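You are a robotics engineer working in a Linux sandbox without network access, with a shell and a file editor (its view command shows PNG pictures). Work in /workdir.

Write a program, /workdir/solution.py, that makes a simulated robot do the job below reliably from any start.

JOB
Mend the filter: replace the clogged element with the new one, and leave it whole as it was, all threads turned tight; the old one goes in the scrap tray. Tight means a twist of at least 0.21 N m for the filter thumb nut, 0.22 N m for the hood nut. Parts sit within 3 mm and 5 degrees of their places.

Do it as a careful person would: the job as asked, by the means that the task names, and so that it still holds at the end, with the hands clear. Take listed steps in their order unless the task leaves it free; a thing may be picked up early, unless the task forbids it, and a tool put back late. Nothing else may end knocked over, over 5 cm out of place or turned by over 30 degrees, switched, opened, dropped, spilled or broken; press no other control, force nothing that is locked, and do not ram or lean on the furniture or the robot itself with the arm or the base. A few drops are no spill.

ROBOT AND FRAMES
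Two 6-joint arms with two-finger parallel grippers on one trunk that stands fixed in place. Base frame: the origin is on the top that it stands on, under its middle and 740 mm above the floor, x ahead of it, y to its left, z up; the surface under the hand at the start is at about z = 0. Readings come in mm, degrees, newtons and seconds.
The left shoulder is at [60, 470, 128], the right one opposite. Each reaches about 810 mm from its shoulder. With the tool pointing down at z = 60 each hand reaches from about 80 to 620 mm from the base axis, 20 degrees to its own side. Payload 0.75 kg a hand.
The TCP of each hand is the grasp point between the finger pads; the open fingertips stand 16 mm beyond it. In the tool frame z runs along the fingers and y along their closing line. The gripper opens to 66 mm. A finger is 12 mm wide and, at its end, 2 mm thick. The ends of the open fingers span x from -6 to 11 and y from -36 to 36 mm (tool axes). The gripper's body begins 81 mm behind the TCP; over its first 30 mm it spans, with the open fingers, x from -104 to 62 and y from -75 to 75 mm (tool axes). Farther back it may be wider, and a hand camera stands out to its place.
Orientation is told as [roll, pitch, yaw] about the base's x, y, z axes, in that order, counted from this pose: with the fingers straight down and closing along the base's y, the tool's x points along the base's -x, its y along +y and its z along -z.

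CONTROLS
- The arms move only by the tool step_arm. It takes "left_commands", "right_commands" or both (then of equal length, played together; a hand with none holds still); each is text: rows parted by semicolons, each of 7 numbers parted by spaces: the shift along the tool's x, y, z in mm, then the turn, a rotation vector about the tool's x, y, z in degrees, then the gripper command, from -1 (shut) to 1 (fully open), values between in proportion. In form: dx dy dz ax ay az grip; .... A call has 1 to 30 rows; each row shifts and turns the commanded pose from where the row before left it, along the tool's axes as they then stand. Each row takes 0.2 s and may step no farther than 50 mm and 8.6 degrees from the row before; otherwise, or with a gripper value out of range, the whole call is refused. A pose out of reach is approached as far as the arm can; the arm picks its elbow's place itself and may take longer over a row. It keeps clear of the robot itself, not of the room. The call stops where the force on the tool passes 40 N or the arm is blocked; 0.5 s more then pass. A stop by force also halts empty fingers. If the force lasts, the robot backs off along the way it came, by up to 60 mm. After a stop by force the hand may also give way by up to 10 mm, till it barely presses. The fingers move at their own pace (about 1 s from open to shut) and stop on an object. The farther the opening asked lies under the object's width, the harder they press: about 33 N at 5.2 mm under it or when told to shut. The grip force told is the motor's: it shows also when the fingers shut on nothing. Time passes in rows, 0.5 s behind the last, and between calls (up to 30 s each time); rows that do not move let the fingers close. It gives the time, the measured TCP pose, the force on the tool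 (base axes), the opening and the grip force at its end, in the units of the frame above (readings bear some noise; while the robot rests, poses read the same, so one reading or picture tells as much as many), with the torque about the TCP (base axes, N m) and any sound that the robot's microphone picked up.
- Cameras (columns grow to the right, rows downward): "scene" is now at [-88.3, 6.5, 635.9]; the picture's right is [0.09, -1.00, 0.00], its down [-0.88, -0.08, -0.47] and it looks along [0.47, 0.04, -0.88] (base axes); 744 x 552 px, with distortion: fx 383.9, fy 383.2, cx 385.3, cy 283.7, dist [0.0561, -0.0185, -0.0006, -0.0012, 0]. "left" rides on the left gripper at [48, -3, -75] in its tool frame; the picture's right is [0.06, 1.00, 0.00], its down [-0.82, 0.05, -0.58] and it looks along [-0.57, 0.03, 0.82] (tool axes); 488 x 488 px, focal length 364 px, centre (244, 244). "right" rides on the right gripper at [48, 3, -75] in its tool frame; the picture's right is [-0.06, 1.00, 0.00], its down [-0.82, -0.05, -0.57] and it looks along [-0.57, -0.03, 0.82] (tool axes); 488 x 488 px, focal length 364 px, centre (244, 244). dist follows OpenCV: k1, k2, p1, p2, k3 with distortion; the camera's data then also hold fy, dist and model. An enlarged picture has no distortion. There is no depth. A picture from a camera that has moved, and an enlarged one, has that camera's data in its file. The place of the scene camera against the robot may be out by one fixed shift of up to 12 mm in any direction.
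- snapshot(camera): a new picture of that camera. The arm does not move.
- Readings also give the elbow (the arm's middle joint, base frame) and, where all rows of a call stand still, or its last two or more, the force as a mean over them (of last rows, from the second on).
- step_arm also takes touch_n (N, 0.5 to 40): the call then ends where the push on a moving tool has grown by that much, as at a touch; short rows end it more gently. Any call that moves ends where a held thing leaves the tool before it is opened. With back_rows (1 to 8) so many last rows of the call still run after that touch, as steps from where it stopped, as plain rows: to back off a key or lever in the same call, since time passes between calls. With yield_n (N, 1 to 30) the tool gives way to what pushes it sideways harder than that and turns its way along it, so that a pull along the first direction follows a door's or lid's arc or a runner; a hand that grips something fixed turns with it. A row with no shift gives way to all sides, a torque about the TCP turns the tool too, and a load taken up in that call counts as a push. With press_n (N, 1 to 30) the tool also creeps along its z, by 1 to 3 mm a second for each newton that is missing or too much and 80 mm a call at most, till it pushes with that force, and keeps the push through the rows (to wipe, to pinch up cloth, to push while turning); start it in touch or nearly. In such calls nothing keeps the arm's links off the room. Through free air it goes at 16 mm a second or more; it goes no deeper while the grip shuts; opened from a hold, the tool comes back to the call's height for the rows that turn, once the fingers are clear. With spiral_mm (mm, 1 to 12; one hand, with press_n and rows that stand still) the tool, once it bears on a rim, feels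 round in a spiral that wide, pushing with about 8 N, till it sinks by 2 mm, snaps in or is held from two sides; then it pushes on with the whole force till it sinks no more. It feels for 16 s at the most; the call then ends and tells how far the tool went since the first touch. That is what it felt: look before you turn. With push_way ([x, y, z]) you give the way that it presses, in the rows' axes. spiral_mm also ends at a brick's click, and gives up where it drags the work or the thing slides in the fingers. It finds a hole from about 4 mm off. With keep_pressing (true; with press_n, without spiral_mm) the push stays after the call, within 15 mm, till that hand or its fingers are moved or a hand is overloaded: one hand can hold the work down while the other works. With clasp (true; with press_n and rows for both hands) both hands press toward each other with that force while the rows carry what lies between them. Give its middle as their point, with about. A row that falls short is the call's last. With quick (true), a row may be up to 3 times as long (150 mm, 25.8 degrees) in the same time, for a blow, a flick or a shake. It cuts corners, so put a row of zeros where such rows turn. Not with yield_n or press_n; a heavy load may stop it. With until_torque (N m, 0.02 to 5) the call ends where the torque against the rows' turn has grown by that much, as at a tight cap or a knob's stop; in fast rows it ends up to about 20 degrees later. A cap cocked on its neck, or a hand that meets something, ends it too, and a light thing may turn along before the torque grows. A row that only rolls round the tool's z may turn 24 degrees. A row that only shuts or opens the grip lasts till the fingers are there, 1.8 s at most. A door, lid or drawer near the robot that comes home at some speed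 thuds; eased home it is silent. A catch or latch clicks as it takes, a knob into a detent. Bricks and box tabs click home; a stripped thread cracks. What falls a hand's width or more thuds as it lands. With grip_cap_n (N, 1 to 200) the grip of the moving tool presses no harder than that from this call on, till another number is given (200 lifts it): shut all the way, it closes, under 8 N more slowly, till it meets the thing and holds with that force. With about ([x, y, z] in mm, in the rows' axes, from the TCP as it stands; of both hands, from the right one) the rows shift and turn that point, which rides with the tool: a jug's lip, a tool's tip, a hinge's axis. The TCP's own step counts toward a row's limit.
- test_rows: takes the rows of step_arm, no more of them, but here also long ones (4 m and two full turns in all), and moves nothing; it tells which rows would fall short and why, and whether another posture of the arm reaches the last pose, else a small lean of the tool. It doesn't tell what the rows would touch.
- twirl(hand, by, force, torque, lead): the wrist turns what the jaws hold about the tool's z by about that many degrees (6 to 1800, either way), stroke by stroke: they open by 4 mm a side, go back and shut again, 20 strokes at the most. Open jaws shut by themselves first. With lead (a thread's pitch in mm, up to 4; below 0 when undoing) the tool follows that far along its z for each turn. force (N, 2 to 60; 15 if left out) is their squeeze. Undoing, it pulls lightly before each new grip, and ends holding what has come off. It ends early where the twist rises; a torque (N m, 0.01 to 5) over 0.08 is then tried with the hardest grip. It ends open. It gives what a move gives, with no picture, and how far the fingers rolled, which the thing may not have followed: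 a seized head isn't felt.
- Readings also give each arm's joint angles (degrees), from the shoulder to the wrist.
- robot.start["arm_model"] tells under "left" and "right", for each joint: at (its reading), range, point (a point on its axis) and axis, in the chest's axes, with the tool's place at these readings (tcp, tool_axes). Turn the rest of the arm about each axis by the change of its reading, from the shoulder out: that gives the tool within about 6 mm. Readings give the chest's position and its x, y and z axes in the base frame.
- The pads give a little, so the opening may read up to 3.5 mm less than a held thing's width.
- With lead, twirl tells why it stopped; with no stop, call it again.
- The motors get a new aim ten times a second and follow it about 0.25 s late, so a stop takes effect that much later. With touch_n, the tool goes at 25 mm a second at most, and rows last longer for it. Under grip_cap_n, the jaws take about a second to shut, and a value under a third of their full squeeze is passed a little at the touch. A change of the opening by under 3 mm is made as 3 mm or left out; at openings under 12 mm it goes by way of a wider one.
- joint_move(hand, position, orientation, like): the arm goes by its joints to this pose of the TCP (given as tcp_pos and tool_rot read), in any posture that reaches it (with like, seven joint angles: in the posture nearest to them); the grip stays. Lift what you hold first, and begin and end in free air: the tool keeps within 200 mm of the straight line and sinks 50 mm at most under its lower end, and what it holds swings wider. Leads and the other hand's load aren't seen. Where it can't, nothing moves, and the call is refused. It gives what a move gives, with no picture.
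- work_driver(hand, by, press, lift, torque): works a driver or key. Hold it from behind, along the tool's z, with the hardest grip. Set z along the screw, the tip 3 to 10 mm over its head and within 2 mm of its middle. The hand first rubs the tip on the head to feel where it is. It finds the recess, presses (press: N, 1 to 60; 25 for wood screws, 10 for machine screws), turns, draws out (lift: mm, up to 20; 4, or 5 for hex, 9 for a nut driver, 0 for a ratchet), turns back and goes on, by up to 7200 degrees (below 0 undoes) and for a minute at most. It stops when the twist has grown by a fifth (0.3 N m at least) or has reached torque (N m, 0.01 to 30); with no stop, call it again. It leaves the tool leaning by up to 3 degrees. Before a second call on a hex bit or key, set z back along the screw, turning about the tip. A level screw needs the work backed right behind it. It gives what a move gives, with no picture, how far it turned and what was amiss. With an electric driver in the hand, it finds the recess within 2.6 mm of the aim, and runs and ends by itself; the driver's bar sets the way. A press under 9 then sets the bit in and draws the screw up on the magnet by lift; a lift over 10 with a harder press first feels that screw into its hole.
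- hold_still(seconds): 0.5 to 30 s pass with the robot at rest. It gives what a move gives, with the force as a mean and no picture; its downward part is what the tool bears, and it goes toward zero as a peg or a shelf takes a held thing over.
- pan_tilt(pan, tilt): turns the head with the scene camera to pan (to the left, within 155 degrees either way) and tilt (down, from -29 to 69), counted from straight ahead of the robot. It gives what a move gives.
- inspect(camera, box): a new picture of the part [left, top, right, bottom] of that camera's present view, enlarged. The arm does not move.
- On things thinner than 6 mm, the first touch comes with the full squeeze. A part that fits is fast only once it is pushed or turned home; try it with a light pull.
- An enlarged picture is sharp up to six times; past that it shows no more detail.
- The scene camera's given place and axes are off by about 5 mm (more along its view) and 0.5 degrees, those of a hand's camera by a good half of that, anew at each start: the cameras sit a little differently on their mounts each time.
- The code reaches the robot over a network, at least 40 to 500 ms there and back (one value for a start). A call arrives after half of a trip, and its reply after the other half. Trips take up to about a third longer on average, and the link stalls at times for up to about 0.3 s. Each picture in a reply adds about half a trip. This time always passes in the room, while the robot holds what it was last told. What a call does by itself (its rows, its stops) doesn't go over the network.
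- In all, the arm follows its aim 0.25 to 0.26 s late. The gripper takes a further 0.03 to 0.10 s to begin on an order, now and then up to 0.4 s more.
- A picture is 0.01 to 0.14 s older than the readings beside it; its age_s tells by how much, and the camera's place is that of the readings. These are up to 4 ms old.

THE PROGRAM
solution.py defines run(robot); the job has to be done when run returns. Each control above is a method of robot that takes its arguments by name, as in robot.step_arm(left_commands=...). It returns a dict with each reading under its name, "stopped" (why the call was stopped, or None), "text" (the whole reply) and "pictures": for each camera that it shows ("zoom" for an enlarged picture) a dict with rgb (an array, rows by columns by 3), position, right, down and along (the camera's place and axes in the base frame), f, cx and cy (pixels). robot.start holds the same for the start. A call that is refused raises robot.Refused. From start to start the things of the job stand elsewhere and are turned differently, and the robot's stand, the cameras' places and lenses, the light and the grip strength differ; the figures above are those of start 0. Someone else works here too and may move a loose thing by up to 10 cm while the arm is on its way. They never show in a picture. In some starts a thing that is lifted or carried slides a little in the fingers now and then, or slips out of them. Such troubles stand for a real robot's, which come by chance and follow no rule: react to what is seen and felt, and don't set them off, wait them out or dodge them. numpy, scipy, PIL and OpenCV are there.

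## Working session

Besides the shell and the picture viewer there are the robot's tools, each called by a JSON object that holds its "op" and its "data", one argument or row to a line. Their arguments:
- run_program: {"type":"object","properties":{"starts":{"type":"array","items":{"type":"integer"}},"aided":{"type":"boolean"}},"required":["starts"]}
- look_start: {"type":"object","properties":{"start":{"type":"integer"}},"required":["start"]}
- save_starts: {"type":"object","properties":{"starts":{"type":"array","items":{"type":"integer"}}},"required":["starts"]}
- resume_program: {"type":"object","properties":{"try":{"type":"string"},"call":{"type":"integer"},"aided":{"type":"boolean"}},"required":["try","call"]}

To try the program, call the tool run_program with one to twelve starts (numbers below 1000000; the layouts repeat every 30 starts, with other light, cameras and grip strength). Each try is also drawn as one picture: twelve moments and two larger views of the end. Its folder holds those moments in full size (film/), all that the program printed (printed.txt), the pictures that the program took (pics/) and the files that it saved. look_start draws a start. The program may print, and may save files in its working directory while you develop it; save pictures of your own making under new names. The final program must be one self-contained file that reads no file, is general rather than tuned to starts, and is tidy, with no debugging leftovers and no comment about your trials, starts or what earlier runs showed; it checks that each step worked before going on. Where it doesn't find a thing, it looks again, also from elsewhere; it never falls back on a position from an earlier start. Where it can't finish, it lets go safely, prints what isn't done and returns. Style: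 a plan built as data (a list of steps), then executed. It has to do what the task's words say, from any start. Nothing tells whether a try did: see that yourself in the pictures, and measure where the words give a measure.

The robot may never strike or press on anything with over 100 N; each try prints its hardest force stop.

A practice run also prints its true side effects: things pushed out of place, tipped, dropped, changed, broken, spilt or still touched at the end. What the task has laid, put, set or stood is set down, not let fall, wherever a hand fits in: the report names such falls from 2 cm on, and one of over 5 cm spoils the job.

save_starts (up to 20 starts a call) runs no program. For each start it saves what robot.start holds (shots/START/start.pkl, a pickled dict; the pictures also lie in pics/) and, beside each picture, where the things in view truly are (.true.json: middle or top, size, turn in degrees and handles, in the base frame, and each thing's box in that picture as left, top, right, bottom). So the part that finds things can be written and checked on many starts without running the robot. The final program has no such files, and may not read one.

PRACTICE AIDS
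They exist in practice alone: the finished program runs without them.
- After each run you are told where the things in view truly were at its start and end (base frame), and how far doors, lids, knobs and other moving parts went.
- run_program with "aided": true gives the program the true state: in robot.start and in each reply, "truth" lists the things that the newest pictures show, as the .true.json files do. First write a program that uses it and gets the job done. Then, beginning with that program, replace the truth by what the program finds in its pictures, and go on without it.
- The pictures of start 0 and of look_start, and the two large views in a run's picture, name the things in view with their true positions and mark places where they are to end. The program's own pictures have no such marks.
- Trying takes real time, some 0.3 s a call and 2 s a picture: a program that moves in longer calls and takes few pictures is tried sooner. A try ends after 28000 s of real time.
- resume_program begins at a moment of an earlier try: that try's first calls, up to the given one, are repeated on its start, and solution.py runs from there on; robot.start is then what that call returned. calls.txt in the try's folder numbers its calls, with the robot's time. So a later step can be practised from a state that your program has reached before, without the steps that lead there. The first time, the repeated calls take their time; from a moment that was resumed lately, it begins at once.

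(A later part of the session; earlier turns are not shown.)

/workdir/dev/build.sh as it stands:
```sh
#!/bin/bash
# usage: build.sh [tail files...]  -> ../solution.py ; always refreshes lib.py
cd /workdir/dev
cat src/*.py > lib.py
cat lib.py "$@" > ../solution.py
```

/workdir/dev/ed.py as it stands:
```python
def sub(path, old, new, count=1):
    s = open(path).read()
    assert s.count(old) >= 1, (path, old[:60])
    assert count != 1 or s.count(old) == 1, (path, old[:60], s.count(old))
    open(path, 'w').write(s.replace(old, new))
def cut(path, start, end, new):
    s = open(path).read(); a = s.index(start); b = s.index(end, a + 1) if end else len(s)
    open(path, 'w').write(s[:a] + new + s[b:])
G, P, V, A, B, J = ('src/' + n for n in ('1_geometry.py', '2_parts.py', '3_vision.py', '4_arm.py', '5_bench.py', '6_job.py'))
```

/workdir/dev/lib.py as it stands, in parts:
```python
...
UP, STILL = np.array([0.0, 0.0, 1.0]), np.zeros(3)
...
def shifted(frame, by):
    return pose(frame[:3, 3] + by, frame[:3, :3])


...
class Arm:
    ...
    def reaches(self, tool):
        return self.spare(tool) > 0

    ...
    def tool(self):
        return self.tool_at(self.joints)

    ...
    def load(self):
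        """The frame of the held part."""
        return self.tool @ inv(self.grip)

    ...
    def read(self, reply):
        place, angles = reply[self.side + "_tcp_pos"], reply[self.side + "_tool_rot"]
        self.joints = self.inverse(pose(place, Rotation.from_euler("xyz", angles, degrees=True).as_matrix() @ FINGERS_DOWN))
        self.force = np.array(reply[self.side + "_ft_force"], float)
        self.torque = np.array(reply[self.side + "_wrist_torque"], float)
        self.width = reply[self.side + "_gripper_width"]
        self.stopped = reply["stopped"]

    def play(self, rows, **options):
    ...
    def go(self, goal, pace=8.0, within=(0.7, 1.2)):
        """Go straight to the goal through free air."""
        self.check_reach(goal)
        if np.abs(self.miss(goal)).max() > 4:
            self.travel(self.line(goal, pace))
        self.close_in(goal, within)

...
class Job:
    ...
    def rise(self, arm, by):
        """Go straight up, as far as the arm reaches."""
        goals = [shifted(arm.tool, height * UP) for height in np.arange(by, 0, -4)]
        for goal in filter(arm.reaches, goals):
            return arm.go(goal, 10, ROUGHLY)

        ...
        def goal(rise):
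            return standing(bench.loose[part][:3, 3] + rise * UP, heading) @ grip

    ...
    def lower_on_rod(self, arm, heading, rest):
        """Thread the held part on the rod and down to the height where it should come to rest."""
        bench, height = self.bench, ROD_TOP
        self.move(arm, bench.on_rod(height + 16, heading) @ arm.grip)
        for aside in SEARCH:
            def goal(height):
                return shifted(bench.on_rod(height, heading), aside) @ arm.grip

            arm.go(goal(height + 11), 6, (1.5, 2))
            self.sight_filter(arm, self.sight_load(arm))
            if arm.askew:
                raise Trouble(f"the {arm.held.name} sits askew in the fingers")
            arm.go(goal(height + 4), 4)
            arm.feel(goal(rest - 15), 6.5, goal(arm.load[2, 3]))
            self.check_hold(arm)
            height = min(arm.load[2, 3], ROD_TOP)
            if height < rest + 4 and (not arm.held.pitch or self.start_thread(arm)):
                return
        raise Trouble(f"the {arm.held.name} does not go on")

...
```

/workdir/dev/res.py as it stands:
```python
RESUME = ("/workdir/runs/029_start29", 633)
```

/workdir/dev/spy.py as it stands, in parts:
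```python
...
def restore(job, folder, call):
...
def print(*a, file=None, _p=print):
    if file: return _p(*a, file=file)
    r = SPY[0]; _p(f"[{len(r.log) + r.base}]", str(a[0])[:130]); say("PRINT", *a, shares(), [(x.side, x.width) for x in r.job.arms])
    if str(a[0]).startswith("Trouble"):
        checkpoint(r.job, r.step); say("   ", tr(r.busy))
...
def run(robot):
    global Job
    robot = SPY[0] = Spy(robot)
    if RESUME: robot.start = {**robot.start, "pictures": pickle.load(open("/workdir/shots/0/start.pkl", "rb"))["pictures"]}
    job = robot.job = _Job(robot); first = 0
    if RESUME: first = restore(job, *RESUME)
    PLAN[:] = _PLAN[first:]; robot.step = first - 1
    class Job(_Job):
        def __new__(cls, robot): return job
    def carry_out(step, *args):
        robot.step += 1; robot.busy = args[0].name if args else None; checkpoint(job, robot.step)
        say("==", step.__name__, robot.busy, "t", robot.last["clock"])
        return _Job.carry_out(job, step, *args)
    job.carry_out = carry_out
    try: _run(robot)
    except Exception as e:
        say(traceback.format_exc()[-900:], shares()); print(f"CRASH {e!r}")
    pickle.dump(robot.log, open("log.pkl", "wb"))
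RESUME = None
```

```bash
cd /workdir/dev && python3 - <<'EOF'
import pickle, numpy as np
np.set_printoptions(precision=1, suppress=True, linewidth=200)
L=pickle.load(open('../runs/031_start29/log.pkl','rb'))
for i,(n,k,r) in enumerate(L[:42]):
    if 'left_tcp_pos' in r: print(634+i,n,len(k.get('left_commands','').split(';')),np.array(r['left_tcp_pos']),np.array(r['left_tool_rot']),np.array(r['left_ft_force']),np.array(r['left_joint angles']), [l for l in r['text'].split('\n') if 'short' in l or 'reach' in l or 'itself' in l][:1])
EOF
ls ../runs/031_start29/film | head -20
```

```text
634 step_arm 30 [178.5  93.7 125.2] [ 13.5 -46.7 -54.9] [-0.7 -2.   7. ] [ 90.2  -3.3   0.  128.4 -64.   41.8  86.5] []
635 step_arm 9 [ 0.6 73.5 71.9] [  3.  -45.5 -75.7] [-1.2 -2.9  5.1] [111.8   2.2   0.  133.3 -77.5  28.2 103.6] []
636 step_arm 1 [ 0.4 73.7 71.6] [  2.8 -45.5 -75.5] [-1.5  0.4 -0.6] [111.8   2.2   0.  133.3 -77.4  28.2 103.7] []
638 step_arm 3 [ 0.4 73.5 71.8] [  2.5 -45.5 -75.2] [-0.4  0.4 -2.1] [111.8   2.2   0.  133.3 -77.4  28.2 103.9] []
639 step_arm 9 [ 2.1 75.8 36.7] [  2.  -45.8 -75.5] [-2.6 -1.7  4.9] [111.3   7.6   0.  136.  -94.8  26.8 122.6] []
640 step_arm 1 [ 1.7 75.1 36.9] [  1.5 -46.1 -74.9] [0.9 0.2 0.2] [111.3   7.6   0.  136.1 -95.5  26.7 123.6] []
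642 step_arm 7 [ 2.2 74.7 19.6] [  1.6 -46.  -75.2] [-0.4 -2.3  6.3] [ 111.1   10.9    0.   136.5 -103.    27.1  131.6] []
643 step_arm 1 [ 1.9 73.7 21. ] [  1.1 -46.1 -73.9] [4.6 9.5 4.5] [ 111.4   10.9    0.   136.1 -101.5   27.6  131.2] []
644 step_arm 1 [ 2.5 74.3 20.7] [  1.6 -46.3 -74.2] [-1.9 -3.4  3.3] [ 111.6   11.     0.   136.3 -101.7   28.   131.4] []
645 step_arm 1 [ 2.3 74.3 20.7] [  1.4 -46.3 -74.1] [-0.9 -2.7 -0.7] [ 111.6   11.     0.   136.3 -102.    28.   131.7] []
646 step_arm 3 [ 2.6 74.7 20.4] [  1.1 -46.2 -73.5] [1.2 1.3 0.3] [ 111.6   11.     0.   136.3 -101.4   28.   131.6] []
647 step_arm 7 [ 2.3 74.5 20.5] [  0.9 -46.2 -73.2] [-0.6  2.4 -4.3] [ 111.6   11.     0.   136.3 -101.5   27.9  131.8] ["left hand out of reach, approached as far as the arm can: row 1 (row 1: the arm would meet the robot's body; short by 3.0 mm and 1.0 degrees)"]
648 step_arm 1 [ 2.1 74.3 20.7] [  0.8 -46.2 -73.2] [-0.7  1.9 -6.3] [ 111.6   11.     0.   136.2 -101.5   27.9  131.8] ["left hand out of reach, approached as far as the arm can: row 1 (row 1: the arm would meet the robot's body; short by 15.0 mm and 0.0 degrees)"]
649 step_arm 1 [ 2.  74.1 20.9] [  0.7 -46.2 -73.1] [-1.2 -0.9 -6.1] [ 111.6   11.     0.   136.2 -101.4   27.9  131.8] ["left hand out of reach, approached as far as the arm can: row 1 (row 1: the arm would meet the robot's body; short by 15.0 mm and 0.0 degrees)"]
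650 step_arm 1 [ 2. 74. 21.] [  0.7 -46.2 -73.1] [-1.3 -0.9 -6.9] [ 111.6   10.9    0.   136.2 -101.4   27.9  131.8] ["left hand out of reach, approached as far as the arm can: row 1 (row 1: the arm would meet the robot's body; short by 16.0 mm and 0.0 degrees)"]
651 step_arm 1 [ 2.  74.  21.2] [  0.7 -46.2 -73.1] [-0.4 -0.6 -7. ] [ 111.5   10.9    0.   136.2 -101.3   27.8  131.7] ["left hand out of reach, approached as far as the arm can: row 1 (row 1: the arm would meet the robot's body; short by 15.0 mm and 0.0 degrees)"]
652 step_arm 1 [ 1.9 73.8 21.3] [  0.6 -46.2 -73.1] [-2.4 -1.6 -6.3] [ 111.5   10.9    0.   136.1 -101.3   27.8  131.7] ["left hand out of reach, approached as far as the arm can: row 1 (row 1: the arm would meet the robot's body; short by 15.0 mm and 0.0 degrees)"]
653 step_arm 1 [ 1.9 73.7 21.4] [  0.6 -46.2 -73. ] [-2.3 -0.6 -6.8] [ 111.5   10.9    0.   136.1 -101.3   27.8  131.7] ["left hand out of reach, approached as far as the arm can: row 1 (row 1: the arm would meet the robot's body; short by 15.0 mm and 0.0 degrees)"]
654 step_arm 1 [ 1.8 73.5 21.6] [  0.6 -46.3 -73. ] [-1.6 -0.6 -6. ] [ 111.5   10.9    0.   136.1 -101.3   27.8  131.7] ["left hand out of reach, approached as far as the arm can: row 1 (row 1: the arm would meet the robot's body; short by 15.0 mm and 0.0 degrees)"]
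655 step_arm 1 [ 1.8 73.4 21.8] [  0.5 -46.3 -73. ] [-1.5 -1.8 -6. ] [ 111.5   10.9    0.   136.1 -101.3   27.8  131.7] ["left hand out of reach, approached as far as the arm can: row 1 (row 1: the arm would meet the robot's body; short by 15.0 mm and 0.0 degrees)"]
656 step_arm 1 [ 1.2 73.7 22.3] [  0.8 -46.4 -73.2] [ 1.8 -0.5 -1.4] [ 111.7   10.8    0.   136.1 -101.    28.1  131.5] []
658 step_arm 9 [ 0.4 74.1 22.2] [  1.1 -46.3 -73.6] [-1.7 -0.8 -5.4] [ 111.9   10.8    0.   136.  -100.6   28.1  130.8] ["left hand out of reach, approached as far as the arm can: row 1 (row 1: the arm would meet the robot's body; short by 6.0 mm and 1.0 degrees)"]
659 step_arm 1 [ 0.1 73.3 22.7] [  1.1 -46.5 -73.8] [-1.6 -1.2 -4.9] [ 111.9   10.8    0.   136.  -101.2   28.1  131.2] ["left hand out of reach, approached as far as the arm can: row 1 (row 1: the arm would meet the robot's body; short by 27.0 mm and 1.0 degrees)"]
660 step_arm 1 [ 0.  73.2 22.8] [  1.  -46.5 -73.8] [-1.4 -2.  -4.2] [ 111.9   10.8    0.   136.  -101.2   28.1  131.2] ["left hand out of reach, approached as far as the arm can: row 1 (row 1: the arm would meet the robot's body; short by 28.0 mm and 1.0 degrees)"]
661 step_arm 1 [ 0.  73.2 23. ] [  1.  -46.5 -73.7] [-2.7 -2.4 -4. ] [ 111.9   10.8    0.   136.  -101.2   28.1  131.2] ["left hand out of reach, approached as far as the arm can: row 1 (row 1: the arm would meet the robot's body; short by 28.0 mm and 1.0 degrees)"]
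662 step_arm 1 [ 0.  73.1 23.1] [  1.  -46.5 -73.7] [-1.4 -1.5 -3.6] [ 111.9   10.8    0.   136.  -101.2   28.1  131.2] ["left hand out of reach, approached as far as the arm can: row 1 (row 1: the arm would meet the robot's body; short by 28.0 mm and 1.0 degrees)"]
663 step_arm 1 [ 0.  73.1 23.2] [  1.  -46.6 -73.7] [-1.3 -1.7 -4. ] [ 111.9   10.8    0.   136.  -101.2   28.1  131.2] ["left hand out of reach, approached as far as the arm can: row 1 (row 1: the arm would meet the robot's body; short by 27.0 mm and 1.0 degrees)"]
664 step_arm 1 [-0.1 73.  23.4] [  1.  -46.6 -73.7] [-2.2 -1.1 -3.5] [ 111.9   10.8    0.   136.  -101.2   28.1  131.2] ["left hand out of reach, approached as far as the arm can: row 1 (row 1: the arm would meet the robot's body; short by 27.0 mm and 1.0 degrees)"]
665 step_arm 1 [-0.2 72.9 23.5] [  0.9 -46.6 -73.7] [-1.8 -1.8 -4.3] [ 111.9   10.7    0.   136.  -101.2   28.1  131.2] ["left hand out of reach, approached as far as the arm can: row 1 (row 1: the arm would meet the robot's body; short by 26.0 mm and 1.0 degrees)"]
666 step_arm 1 [-0.2 72.9 23.6] [  0.9 -46.6 -73.7] [-1.6 -2.7 -3.6] [ 111.9   10.7    0.   136.  -101.2   28.   131.2] ["left hand out of reach, approached as far as the arm can: row 1 (row 1: the arm would meet the robot's body; short by 27.0 mm and 1.0 degrees)"]
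667 step_arm 30 [-0.2 72.8 23.7] [  0.9 -46.6 -73.7] [-1.2 -2.  -3.3] [ 111.9   10.7    0.   136.  -101.2   28.   131.2] ["left hand out of reach, approached as far as the arm can: row 1 (row 1: the arm would meet the robot's body; short by 9.0 mm and 1.0 degrees)"]
668 step_arm 30 [32.2 72.8 16. ] [  0.8 -35.5 -87.9] [1.2 2.  0.9] [ 97.    8.1   0.  134.5 -67.7   6.6  75. ] ["left hand out of reach, approached as far as the arm can: row 7 (row 7: the arm can't take that pose from this posture; short by 7.0 mm and 3.0 degrees)"]
669 hold_still 1 [32.1 72.8 16. ] [  1.1 -35.5 -88.2] [0.5 0.4 0.5] [ 97.1   8.1   0.  134.4 -68.1   6.7  75.2] []
670 step_arm 1 [32.1 72.8 16. ] [  1.1 -35.5 -88.2] [1.2 0.6 0.8] [ 97.1   8.1   0.  134.4 -68.1   6.7  75.2] []
671 hold_still 1 [32.  72.8 15.9] [  1.1 -35.5 -88.2] [0.7 0.8 1.8] [ 97.1   8.1   0.  134.4 -68.1   6.7  75.2] []
672 step_arm 11 [30.  75.3 70.9] [  0.  -34.8 -87.3] [ 0.2  0.4 -9.6] [ 97.1  -1.    0.  131.3 -20.3  16.3  27.6] []
673 step_arm 30 [267.2 497.4 285.7] [ 2.5  0.5 11.9] [ 1.  -0.4 -8.6] [ -5.2 -26.8   0.  104.7  -2.5 102.9   6. ] []
674 step_arm 5 [247.4 511.  298. ] [ 1.7  2.3 16.2] [ 1.5 -1.2 -8.9] [-10.9 -28.3   0.  103.4  -1.5 107.4   4.8] []
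675 step_arm 1 [246.9 512.1 298.2] [ 1.6  2.3 16.4] [1.5 0.1 4. ] [-11.2 -28.3   0.  103.3  -1.5 107.4   4.7] []
00_1038s.png
01_1093s.png
02_1097s.png
03_1160s.png
04_1222s.png
05_1292s.png
06_1433s.png
07_1509s.png
08_1594s.png
09_1681s.png
10_1713s.png
11_1714s.png
```

```bash
cd /workdir/dev && python3 - <<'EOF'
import pickle, glob, re, collections
C=collections.Counter()
for f in sorted(glob.glob('../runs/02[7-9]*/log.pkl')):
    L=pickle.load(open(f,'rb'))
    for i,(n,k,r) in enumerate(L):
        for l in r.get('text','').split('\n'):
            key=re.sub(r'[-\d.]+','#',l)[:70]; C[key]+=1
            if 'short' in l or 'reach' in l: print(f[8:-8],i+1,l[:220])
for k,v in C.most_common(): print(v,k)
EOF
```

```text
028_start26 465 right hand out of reach, approached as far as the arm can: row 15 (row 15: joint 6 at its end (1 is at the shoulder); short by 5.0 mm and 6.0 degrees)
028_start26 469 right hand out of reach, approached as far as the arm can: row 1 (row 1: joint 2, 3 at its end (1 is at the shoulder); short by 15.0 mm and 1.0 degrees)
028_start26 470 right hand out of reach, approached as far as the arm can: row 1 (row 1: joint 2, 3 at its end (1 is at the shoulder); short by 35.0 mm and 5.0 degrees)
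028_start26 483 right hand out of reach, approached as far as the arm can: row 1 (row 1: joint 3, 5 at its end (1 is at the shoulder); short by 9.0 mm and 1.0 degrees)
029_start30 866 left hand out of reach, approached as far as the arm can: row 6 (row 6: joint 6 at its end (1 is at the shoulder); short by 1.0 mm and 15.0 degrees)
029_start30 867 left hand out of reach, approached as far as the arm can: row 1 (row 1: joint 6 at its end (1 is at the shoulder); short by 1.0 mm and 8.0 degrees)
029_start30 886 left hand out of reach, approached as far as the arm can: row 6 (row 6: joint 6 at its end (1 is at the shoulder); short by 1.0 mm and 15.0 degrees)
029_start30 887 left hand out of reach, approached as far as the arm can: row 1 (row 1: joint 6 at its end (1 is at the shoulder); short by 1.0 mm and 8.0 degrees)
23151 clock: #
23151 left_tcp_pos: [#, #, #]
23151 left_tool_rot: [#, #, #]
23151 left_ft_force: [#, #, #]
23151 left_wrist_torque: [#, #, #]
23151 left_gripper_width: #
23151 left_gripper_force: #
23151 left_joint angles: [#, #, #, #, #, #, #]
23151 left_elbow: [#, #, #]
23151 right_tcp_pos: [#, #, #]
23151 right_tool_rot: [#, #, #]
23151 right_ft_force: [#, #, #]
23151 right_wrist_torque: [#, #, #]
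23151 right_gripper_width: #
23151 right_gripper_force: #
23151 right_joint angles: [#, #, #, #, #, #, #]
23151 right_elbow: [#, #, #]
23151 chest position: [#, #, #]
23151 chest axes: [[#, #, #], [#, #, #], [#, #, #]]
23151 head pan, tilt: [#, #]
15613 right joints allow a turn about the tool's z of: [#, #]
7106 left joints allow a turn about the tool's z of: [#, #]
2929 taken
2471 left_mean force: [#, #, #]
2471 right_mean force: [#, #, #]
1561 stops so far: #, the hardest at # N
1183 # times; it has an f, cx and cy of its own
36 stopped in row # (right hand): the torque grew by the amount asked; th
13 stopped in row # (left hand): the torque grew by the amount asked; the
9 stopped in row # (right hand): the force on the tool passed its limit 
6 stopped in row # (right hand): the held thing left the tool; the comma
4 right hand out of reach, approached as far as the arm can: row # (row 
4 left hand out of reach, approached as far as the arm can: row # (row #
3 stopped in row # (left hand): the held thing left the tool; the comman
1 stopped in row # (right hand): the arm was blocked; the commanded pose
1 heard: thud
```

```bash
cd /workdir/dev && grep -n "^\[4[4-9][0-9]\]" ../runs/028_start26/log.txt | cut -c1-230 | head -30; grep -h "stopped:" ../runs/02[89]*/log.txt | grep -v "left the tool" | cut -c1-150; grep -l "stopped:.*force on" ../runs/02[89]*/log.txt
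```

```text
126:[445]   cal right 0.84 [-0.8  0.1 -1.2] [ 0.5 -0.4 -0.  -1.9 -0.9 -2.3 -4.2 -8.  -1.9]
127:[445]   top clogged element 0.88 [-0.1 -0.4  0.3] tilt 0.2 of 28.0 true [220.0, -50.0] z28.0 tilt 0 yaw -90.0
128:[453]   grasp right w 47.8 miss [-0.4  0.2  1. ]
129:[456]   load [0.79] slid [-0.7 -0.2 -1.7] [-0.2 -0.8 -0. ] w 47.8 at [216.8 -58.3 174.3] true [217.0, -48.0] z173.0 tilt 1 yaw -91.0
130:[461]   load [0.83] slid [-0.5 -0.2 -1.8] [-0.2 -0.8 -0. ] w 47.8 at [321.4  93.   32. ] true [319.0, 104.0] z30.0 tilt 1 yaw -159.0
131:[463]   shows_tray True 0.23 775 0
132:[465]     stopped: stopped in row 16 (right hand): the arm was blocked; the commanded pose is now the measured one
133:[465] PRINT Trouble: the right arm was stopped (stopped in row 16 (right hand): the arm was blocked; the commanded pose is now the measured one). [] [('right', 47.6), ('left', 66.0)]
134:[465]     true [319.0, 104.0] z30.0 tilt 1 yaw -159.0
135:[473]   tray 0.32 [308.3 166.2] true [348.0, 176.0] z0.0 tilt 0 yaw -128.0
136:[477]   on table scene [0.98, 0.98, 0.95, 0.29, 0.28, 0.28, 0.27, 0.25, 0.24] {'charcoal cartridge': [321.0, -500.0, 0.0], 'baffle disc': [242.0, -572.0, 0.0], 'filter thumb nut': [79.0, -135.0, 0.0]}
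137:[478]   on rod? new element [0.15] None true [110.0, -205.0] z0.0 tilt 0 yaw 3.0
138:[478]   survey {'charcoal cartridge': ([321.0, -500.0, 0.0], 0), 'baffle disc': ([242.0, -572.0, 0.0], 0), 'filter thumb nut': ([79.0, -135.0, 0.0], 0)} tray False leaflet [ 350.4 -178.4]
139:[479]     stopped: stopped in row 30 (right hand): the force on the tool passed its limit at 40 N (the readings are from after the stop); the commanded pose is now the measured one
140:[479] PRINT Trouble: the right arm was stopped (stopped in row 30 (right hand): the force on the tool passed its limit at 40 N (the readings are from after the stop); the commanded pose is now the measured one). [] [('right', 
141:[479]     true [329.0, 216.0] z20.0 tilt 64 yaw 132.0
142:[486]   tray 1.00 [343.3 166.4] old true [348.0, 176.0] z0.0 tilt 0 yaw -128.0
143:[493]   on table scene [0.98, 0.96, 0.93, 0.81, 0.71, 0.63, 0.45, 0.44, 0.38] {'baffle disc': [242.0, -572.0, 0.0], 'charcoal cartridge': [321.0, -499.0, 0.0], 'filter thumb nut': [79.0, -135.0, 0.0], 'hood nut': [214.0, -227.
144:[493]   survey {'baffle disc': ([242.0, -572.0, 0.0], 0), 'charcoal cartridge': ([321.0, -499.0, 0.0], 0), 'filter thumb nut': ([79.0, -135.0, 0.0], 0), 'hood nut': ([214.0, -227.0, 0.0], 0), 'new element': ([108.0, -215.0, 0.
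[732]     stopped: stopped in row 2 (right hand): the force on the tool passed its limit at 40 N (the readings are from after the stop); the commanded
[410]     stopped: stopped in row 1 (right hand): the force on the tool passed its limit at 47 N (the readings are from after the stop); the commanded
[465]     stopped: stopped in row 16 (right hand): the arm was blocked; the commanded pose is now the measured one
[479]     stopped: stopped in row 30 (right hand): the force on the tool passed its limit at 40 N (the readings are from after the stop); the commande
[566]     stopped: stopped in row 1 (right hand): the force on the tool passed its limit at 40 N (the readings are from after the stop); the commanded
[820]     stopped: stopped in row 5 (right hand): the force on the tool passed its limit at 40 N (the readings are from after the stop); the commanded
[844]     stopped: stopped in row 2 (right hand): the force on the tool passed its limit at 40 N (the readings are from after the stop); the commanded
../runs/028_start24/log.txt
../runs/028_start26/log.txt
../runs/029_start32/log.txt
```

```bash
cd /workdir/dev && grep -n -B5 -A3 "force on the tool" ../runs/029_start32/log.txt ../runs/028_start24/log.txt -h | cut -c1-210 | head -70
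```

```text
193-[801]   part [0.84] [123.9 -75.5   0.9] true [124.0, -69.0] z0.0 tilt 0 yaw 103.0
194-[810]   grasp right w 34.6 miss [ 0.2 -0.1  0.1]
195-[813]   load [0.87] slid [-0.1 -0.  -0.4] [-0.  -0.3 -0. ] w 34.6 at [123.4 -76.6  20.5] true [123.0, -70.0] z19.0 tilt 0 yaw 103.0
196-[819]   load [0.83] slid [-0.  -0.  -0.5] [-0.  -0.1 -0. ] w 34.6 at [270.1 -57.1 169.5] true [271.0, -50.0] z168.0 tilt 0 yaw -122.0
197-[819]   cal right 0.68 [ 0.5  1.8 -0.1] [ 0.9 -0.6  0.8 -1.3 -1.1 -0.8  2.1 -1.8  0.4]
198:[820]     stopped: stopped in row 5 (right hand): the force on the tool passed its limit at 40 N (the readings are from after the stop); the commanded pose is now the measured one
199:[820] PRINT Trouble: the right arm was stopped (stopped in row 5 (right hand): the force on the tool passed its limit at 40 N (the readings are from after the stop); the commanded pose is now the measured o
200-[820]     true [271.0, -50.0] z168.0 tilt 0 yaw -122.0
201-[826]   feel False F [-5.5 -9.7 -7.1] tw 0.03 load [268.  -54.7 169.3]
202-[835]   tray 1.00 [145.1  71.3] old true [147.0, 77.0] z0.0 tilt 0 yaw -90.0
203-[836]   on table scene [0.79] {'clogged element': [141.0, 72.0, 4.0]}
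204-[836]   survey {'clogged element': ([141.0, 72.0, 4.0], 0)} tray [145.1  71.3] leaflet [524.1 -55.6]
205-[841]   load [0.64] slid [ 1.5 -0.2  0.3] [-0.5 -4.6 -0. ] w 34.7 at [269.9 -54.6 166.9] true [271.0, -49.0] z163.0 tilt 6 yaw -115.0
206-[841]   cal right 0.72 [ 0.4  0.4 -0.1] [ 0.9 -0.6  0.9 -1.4 -1.  -0.7  2.4 -1.2  0.6]
207:[844]     stopped: stopped in row 2 (right hand): the force on the tool passed its limit at 40 N (the readings are from after the stop); the commanded pose is now the measured one
208-[844]   feel True F [-5.7 -9.1 -4.4] tw 0.00 load [269.  -55.2 157.6]
209-[847]   feel True F [ -4.2  -9.4 -23.5] tw 0.06 load [267.8 -52.1 157. ]
210-[853]   cal right 0.82 [ 0.6 -1.   0.6] [ 0.9 -0.6  0.9 -1.4 -1.  -0.7  2.7 -1.7  1.1]
--
184-[714]   part [0.81] [ 123.6 -136.1    1.1] true [122.0, -135.0] z0.0 tilt 0 yaw 102.0
185-[718]   grasp right w 34.6 miss [ 0.2 -0.8 -0.5]
186-[721]   load [0.88] slid [ 0.1 -0.1  0.3] [-0.2  0.2  0. ] w 34.6 at [ 122.7 -133.2   23.2] true [121.0, -133.0] z22.0 tilt 1 yaw 102.0
187-[727]   load [0.85] slid [ 0.2 -0.   0.1] [-0.3  0.3  0. ] w 34.6 at [ 271.1 -100.6  166.2] true [270.0, -100.0] z164.0 tilt 1 yaw -125.0
188-[727]   cal right 0.77 [0.1 0.1 0.2] [-0.2 -0.4  0.5  1.3  1.5 -3.   8.6 -0.   2.2]
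189:[732]     stopped: stopped in row 2 (right hand): the force on the tool passed its limit at 40 N (the readings are from after the stop); the commanded pose is now the measured one
190-[732]   feel True F [-3.2 -5.2 -5. ] tw 0.02 load [271.1 -99.5 157.4]
191-[739]   feel False F [-1.  -3.4 -9. ] tw 0.03 load [ 270.7 -100.   168.7]
192-[743]   load [0.81] slid [-0.5  0.1 -0.4] [ 0.3  1.  -0. ] w 35.0 at [ 270.9 -101.2  167.7] true [269.0, -101.0] z165.0 tilt 2 yaw -118.0
```

```bash
cd /workdir/dev && python3 - <<'EOF'
import pickle, numpy as np
np.set_printoptions(precision=1, suppress=True, linewidth=220)
for run,a,b in (('029_start32',815,822),('029_start32',839,846),('028_start24',725,733)):
    L=pickle.load(open(f'../runs/{run}/log.pkl','rb')); print(run)
    for i in range(a,b):
        n,k,r=L[i-1]
        if 'right_tcp_pos' in r:
            rows=np.array([x.split() for x in k.get('right_commands','0 0 0 0 0 0 0').split(';')],float)
            print(i,n,len(rows),'dz',rows[:,2][-8:],np.array(r['right_tcp_pos']),np.array(r['right_ft_force']),np.array(r['right_joint angles']))
EOF
```

```text
029_start32
815 step_arm 30 dz [-0.3 -0.3 -0.2 -0.2 -0.2 -0.2 -0.2 -0.1] [200.2 -55.4 200.8] [ -5.  -14.6  -7.1] [ 70.8  16.4   0.   73.3   1.1  91.6 -81. ]
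816 step_arm 21 dz [  0.    5.4   0.5 -18.3   1.8   1.8   0.9   0.5] [270.7 -54.4 191.3] [ 9.8 17.3  4. ] [  62.7   22.3    0.    66.2    1.1   92.3 -151.3]
817 step_arm 1 dz [2.1] [270.4 -54.2 190.6] [ 8.9 17.2  5. ] [  62.7   22.2    0.    66.4    1.1   92.  -151.3]
818 step_arm 1 dz [6.6] [270.1 -54.  190.4] [-3.3 -4.  -5. ] [  62.7   22.2    0.    66.5    1.2   92.  -151.3]
820 step_arm 5 dz [2.5 1.9 2.8 2.8 1.4] [268.4 -55.  179.9] [-4.1 -4.8 -3.9] [  62.8   22.2    0.    68.6    1.3   90.3 -151.3]
821 hold_still 1 dz [0.] [268.5 -54.9 180.1] [-3.2 -3.8 -4.1] [  62.8   22.2    0.    68.5    1.3   90.4 -151.3]
029_start32
839 step_arm 1 dz [6.6] [269.5 -53.9 188.9] [1.3 1.9 4.2] [  62.8   22.5    0.    66.3    1.3   92.3 -151.5]
840 step_arm 1 dz [-9.6] [269.2 -53.9 188.6] [-0.8 -3.2 -1.5] [  62.8   22.5    0.    66.4    1.3   92.3 -151.5]
842 step_arm 7 dz [-5.1 -0.8  1.2  1.6  1.6  1.2  0.6] [266.2 -56.5 180.2] [ 8.4 17.2  3.5] [  64.    18.8    0.    73.7   -1.2   84.7 -149.9]
843 step_arm 1 dz [-5.9] [266.6 -56.9 182.5] [ 0.2  0.1 -7.4] [  64.    18.7    0.    73.5   -1.3   85.  -149.9]
844 step_arm 2 dz [8.6 3.2] [265.6 -56.8 178.8] [-5.7 -9.1 -4.4] [  64.3   18.6    0.    74.4   -1.9   84.2 -149.8]
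845 step_arm 30 dz [0. 0. 0. 0. 0. 0. 0. 0.] [264.5 -52.5 178.1] [-3.4 -9.5 -7.7] [ 64.5  18.6   0.   74.4  -1.5  83.2 -93.2]
028_start24
725 step_arm 5 dz [-1.8  2.9  1.3  1.3  0.7] [268.  -95.1 186.7] [2.2 2.5 5.7] [  61.6   13.     0.    81.    -1.4   84.8 -148.3]
726 step_arm 1 dz [-9.9] [267.5 -95.  186. ] [ 1.7  3.1 -1.3] [  61.6   13.     0.    81.1   -1.3   84.8 -148.3]
728 step_arm 5 dz [9.3 3.1 1.8 1.8 0.9] [267.8 -95.1 178.5] [-0.9 -4.6 -0.2] [  61.7   13.3    0.    82.2   -1.4   83.7 -148.3]
729 step_arm 1 dz [-5.2] [267.3 -95.2 177.3] [ -8.7 -10.3  -9.2] [  61.7   13.4    0.    82.1   -1.4   83.8 -148.3]
730 step_arm 1 dz [-2.8] [269.7 -95.6 180.5] [ -7.1 -11.3  -6.8] [  61.4   13.4    0.    81.5   -1.3   84.3 -148.3]
731 step_arm 1 dz [-0.4] [268.6 -93.7 181.6] [ -5.6 -12.1  -5.1] [  61.7   13.5    0.    81.3   -1.4   84.2 -148.3]
732 step_arm 2 dz [-2.4  3.3] [268.3 -94.8 177.3] [-3.2 -5.2 -5. ] [  61.4   13.4    0.    82.1   -1.    83.6 -148.8]
```

```bash
cd /workdir/dev && python3 - <<'EOF'
from ed import *
sub(A, '''        self.stopped = reply["stopped"]
''', '''        self.stopped = reply["stopped"] or ("a row fell short" if "hand out of reach" in reply["text"] else None)
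''')
cut(J, '''        """Go straight up, as far as the arm reaches."""''', '''        for goal in filter''', '''        """Go up as far as the arm reaches, and away from the camera pole if that is near."""
        out = arm.tool[:3, 3] * [1, 1, 0]
        way = UP + out / 200 * (norm(out) < 110)
        goals = [shifted(arm.tool, height * way) for height in np.arange(by, 0, -4)]
''')
sub(J, "arm.go(goal(height + 4), 4)", "arm.go(goal(height + 5.5), 4)")
sub(J, "arm.go(goal(height + 11), 6, (1.5, 2))", "arm.go(goal(height + 12), 6, (1.5, 2))")
sub('spy.py', '''    if RESUME: first = restore(job, *RESUME)
''', '''    if RESUME: first = restore(job, *RESUME); AFTER(job)
''')
sub('spy.py', '''RESUME = None''', '''RESUME = None
AFTER = lambda job: None''')
EOF
printf 'RESUME = ("/workdir/runs/029_start30", 892)\nAFTER = lambda job: setattr(job.arms[1], "askew", True)\n' > res.py; ./build.sh spy.py res.py
```

```text
(no output)
```

{"op": "resume_program", "data": {
  "try": "029_start30",
  "call": 892,
  "aided": true
}}

```text
start 30: the program ran to its end; ended at 1976 s after 154 calls; force stops 0; side effects: none; picture: runs/032_start30/film.png
truly, at the start (base frame, mm): new element middle [269.0, -170.0, 23.0], turned -55.0 degrees; baffle disc middle [270.0, 0.0, 78.0], turned -90.0 degrees; charcoal cartridge middle [270.0, 0.0, 92.0], turned -90.0 degrees; filter hood middle [270.0, 0.0, 85.0], turned -90.0 degrees; hood nut middle [270.0, 0.0, 160.0], turned -90.0 degrees; clogged element middle [270.0, 0.0, 51.0], turned -90.0 degrees; scrap tray top [167.0, 188.0, 4.0], turned -63.0 degrees; scrap tray middle [167.0, 188.0, 15.0], turned -63.0 degrees; filter leaflet middle [611.0, -2.0, 133.0], turned -93.0 degrees
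truly, at the end (base frame, mm): new element middle [271.0, 0.0, 51.0], turned -70.0 degrees; baffle disc middle [270.0, 1.0, 78.0], turned -82.0 degrees; charcoal cartridge middle [269.0, 0.0, 92.0], turned -86.0 degrees; filter hood middle [270.0, 0.0, 85.0], turned -100.0 degrees; hood nut middle [270.0, 0.0, 160.0], turned -8.0 degrees; clogged element middle [167.0, 187.0, 27.0], turned -17.0 degrees; scrap tray top [168.0, 187.0, 4.0], turned -63.0 degrees
[1046] The filter is mended.
```

```bash
cd /workdir/dev && head -40 ../runs/032_start30/log.txt | cut -c1-220
```

```text
[892] == put_on hood nut t 1651.2
[896]   load [0.9] slid [ 3.8 -0.  -0. ] [-1.1 -0.8 -0. ] w 34.0 at [334.8 151.8  54.6] true [325.0, 164.0] z53.0 tilt 0 yaw 134.0
[902]   feel True F [-0.5 -2.  14. ] tw 0.03 load [336.1 148.6   1.3]
[906]   part [0.88] [336.1 149.6   0.9] true [327.0, 162.0] z0.0 tilt 0 yaw 134.0
[910]   part [0.81] [335.7 148.8   0.9] true [327.0, 162.0] z0.0 tilt 0 yaw 134.0
[914]   part [0.8] [335.8 148.9   1. ] true [327.0, 162.0] z0.0 tilt 0 yaw 134.0
[921]   grasp left w 34.4 miss [ 0.3 -0.5  0.3]
[924]   load [0.9] slid [-1.3 -0.  -0.6] [-0.1 -0.1 -0. ] w 34.4 at [336.4 149.5  22.1] true [327.0, 162.0] z21.0 tilt 0 yaw 134.0
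[932]   load [0.89] slid [-1.2 -0.  -0.8] [-0.2  0.1  0. ] w 34.4 at [279.6  -8.  165.1] true [270.0, 3.0] z164.0 tilt 1 yaw -114.0
[932]   cal left 0.85 [-0.3 -0.1  0.1] [  0.3  -0.1  -0.1   1.    2.5   0.4  20.2 -10.5   1.2]
[940]   feel True F [  8.4 -21.3  10. ] tw -0.03 load [280.5  -9.9 157.3]
[946]   feel False F [-9.7 20.4 -9.6] tw -0.02 load [284.3  -7.6 168.8]
[950]   load [0.91] slid [-1.2  0.  -0.8] [-0.3 -0.  -0. ] w 34.4 at [280.6  -9.  168.7] true [272.0, 2.0] z167.0 tilt 1 yaw -114.0
[950]   cal left 0.84 [ 0.3  0.2 -0. ] [  0.3  -0.1  -0.1   0.9   2.5   0.4  20.4 -10.3   1.1]
[956]   feel True F [ 10.6 -21.8   9.5] tw -0.08 load [277.8 -12.1 157. ]
[960]   feel True F [ -8.8  23.  -14.1] tw -0.06 load [276.7 -12.4 156.1]
[964]   cal left 0.83 [ 0.7 -0.5  0.3] [  0.3  -0.1  -0.    0.9   2.5   0.5  20.6 -10.9   1.7]
[964]   top hood nut [0.86] z 155.3 true [270.0, 0.0] z155.0 tilt 0 yaw -55.0
[964] == tighten hood nut t 1770.6
[971]   cal left 0.78 [ 1.3  2.  -0.5] [ 0.2 -0.1 -0.   1.   2.5  0.5 21.3 -9.2  1.3]
[971]   top hood nut [0.85] z 155.3 true [270.0, 0.0] z155.0 tilt 0 yaw -55.0
[977]   grasp left w 34.4 miss [-1.4 -2.  -1.4]
[986]   grasp left w 34.6 miss [-1.  -0.4  0.9]
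[993]   grasp left w 34.6 miss [-1.1 -0.6  1.1]
[1001]   grasp left w 34.0 miss [-1.1 -0.5 -0.3]
[1007]   grasp left w 34.8 miss [-1.3 -1.8 -0.6]
[1021]   grasp left w 34.4 miss [-1.2 -0.  -0.3]
[1031]   grasp left w 34.5 miss [-1.4 -0.3  1.2]
[1036]   draw_up 0.39 of (np.float64(0.35808479125519765),) q6 126
[1041]   cal left 0.81 [-1.9 -0.8  0.2] [ 0.3 -0.1 -0.   1.   2.5  0.5 20.2 -9.6  1.2]
[1041]   top hood nut [0.8] z 150.0 true [270.0, 0.0] z150.0 tilt 0 yaw -8.0
[1041] == withdraw None t 1965.0
[1045]   tray 1.00 [177.5 176.6] old true [168.0, 187.0] z0.0 tilt 0 yaw -63.0
[1046]   on table scene [0.84] {'clogged element': [178.0, 178.0, 4.0]}
[1046]   survey {'clogged element': ([178.0, 178.0, 4.0], 0)} tray [177.5 176.6] leaflet [528.1 -10.9]
[1046] PRINT The filter is mended. [] [('right', 50.5), ('left', 58.5)]
```

```bash
cd /workdir/dev && ./build.sh spy.py
```

```text
(no output)
```

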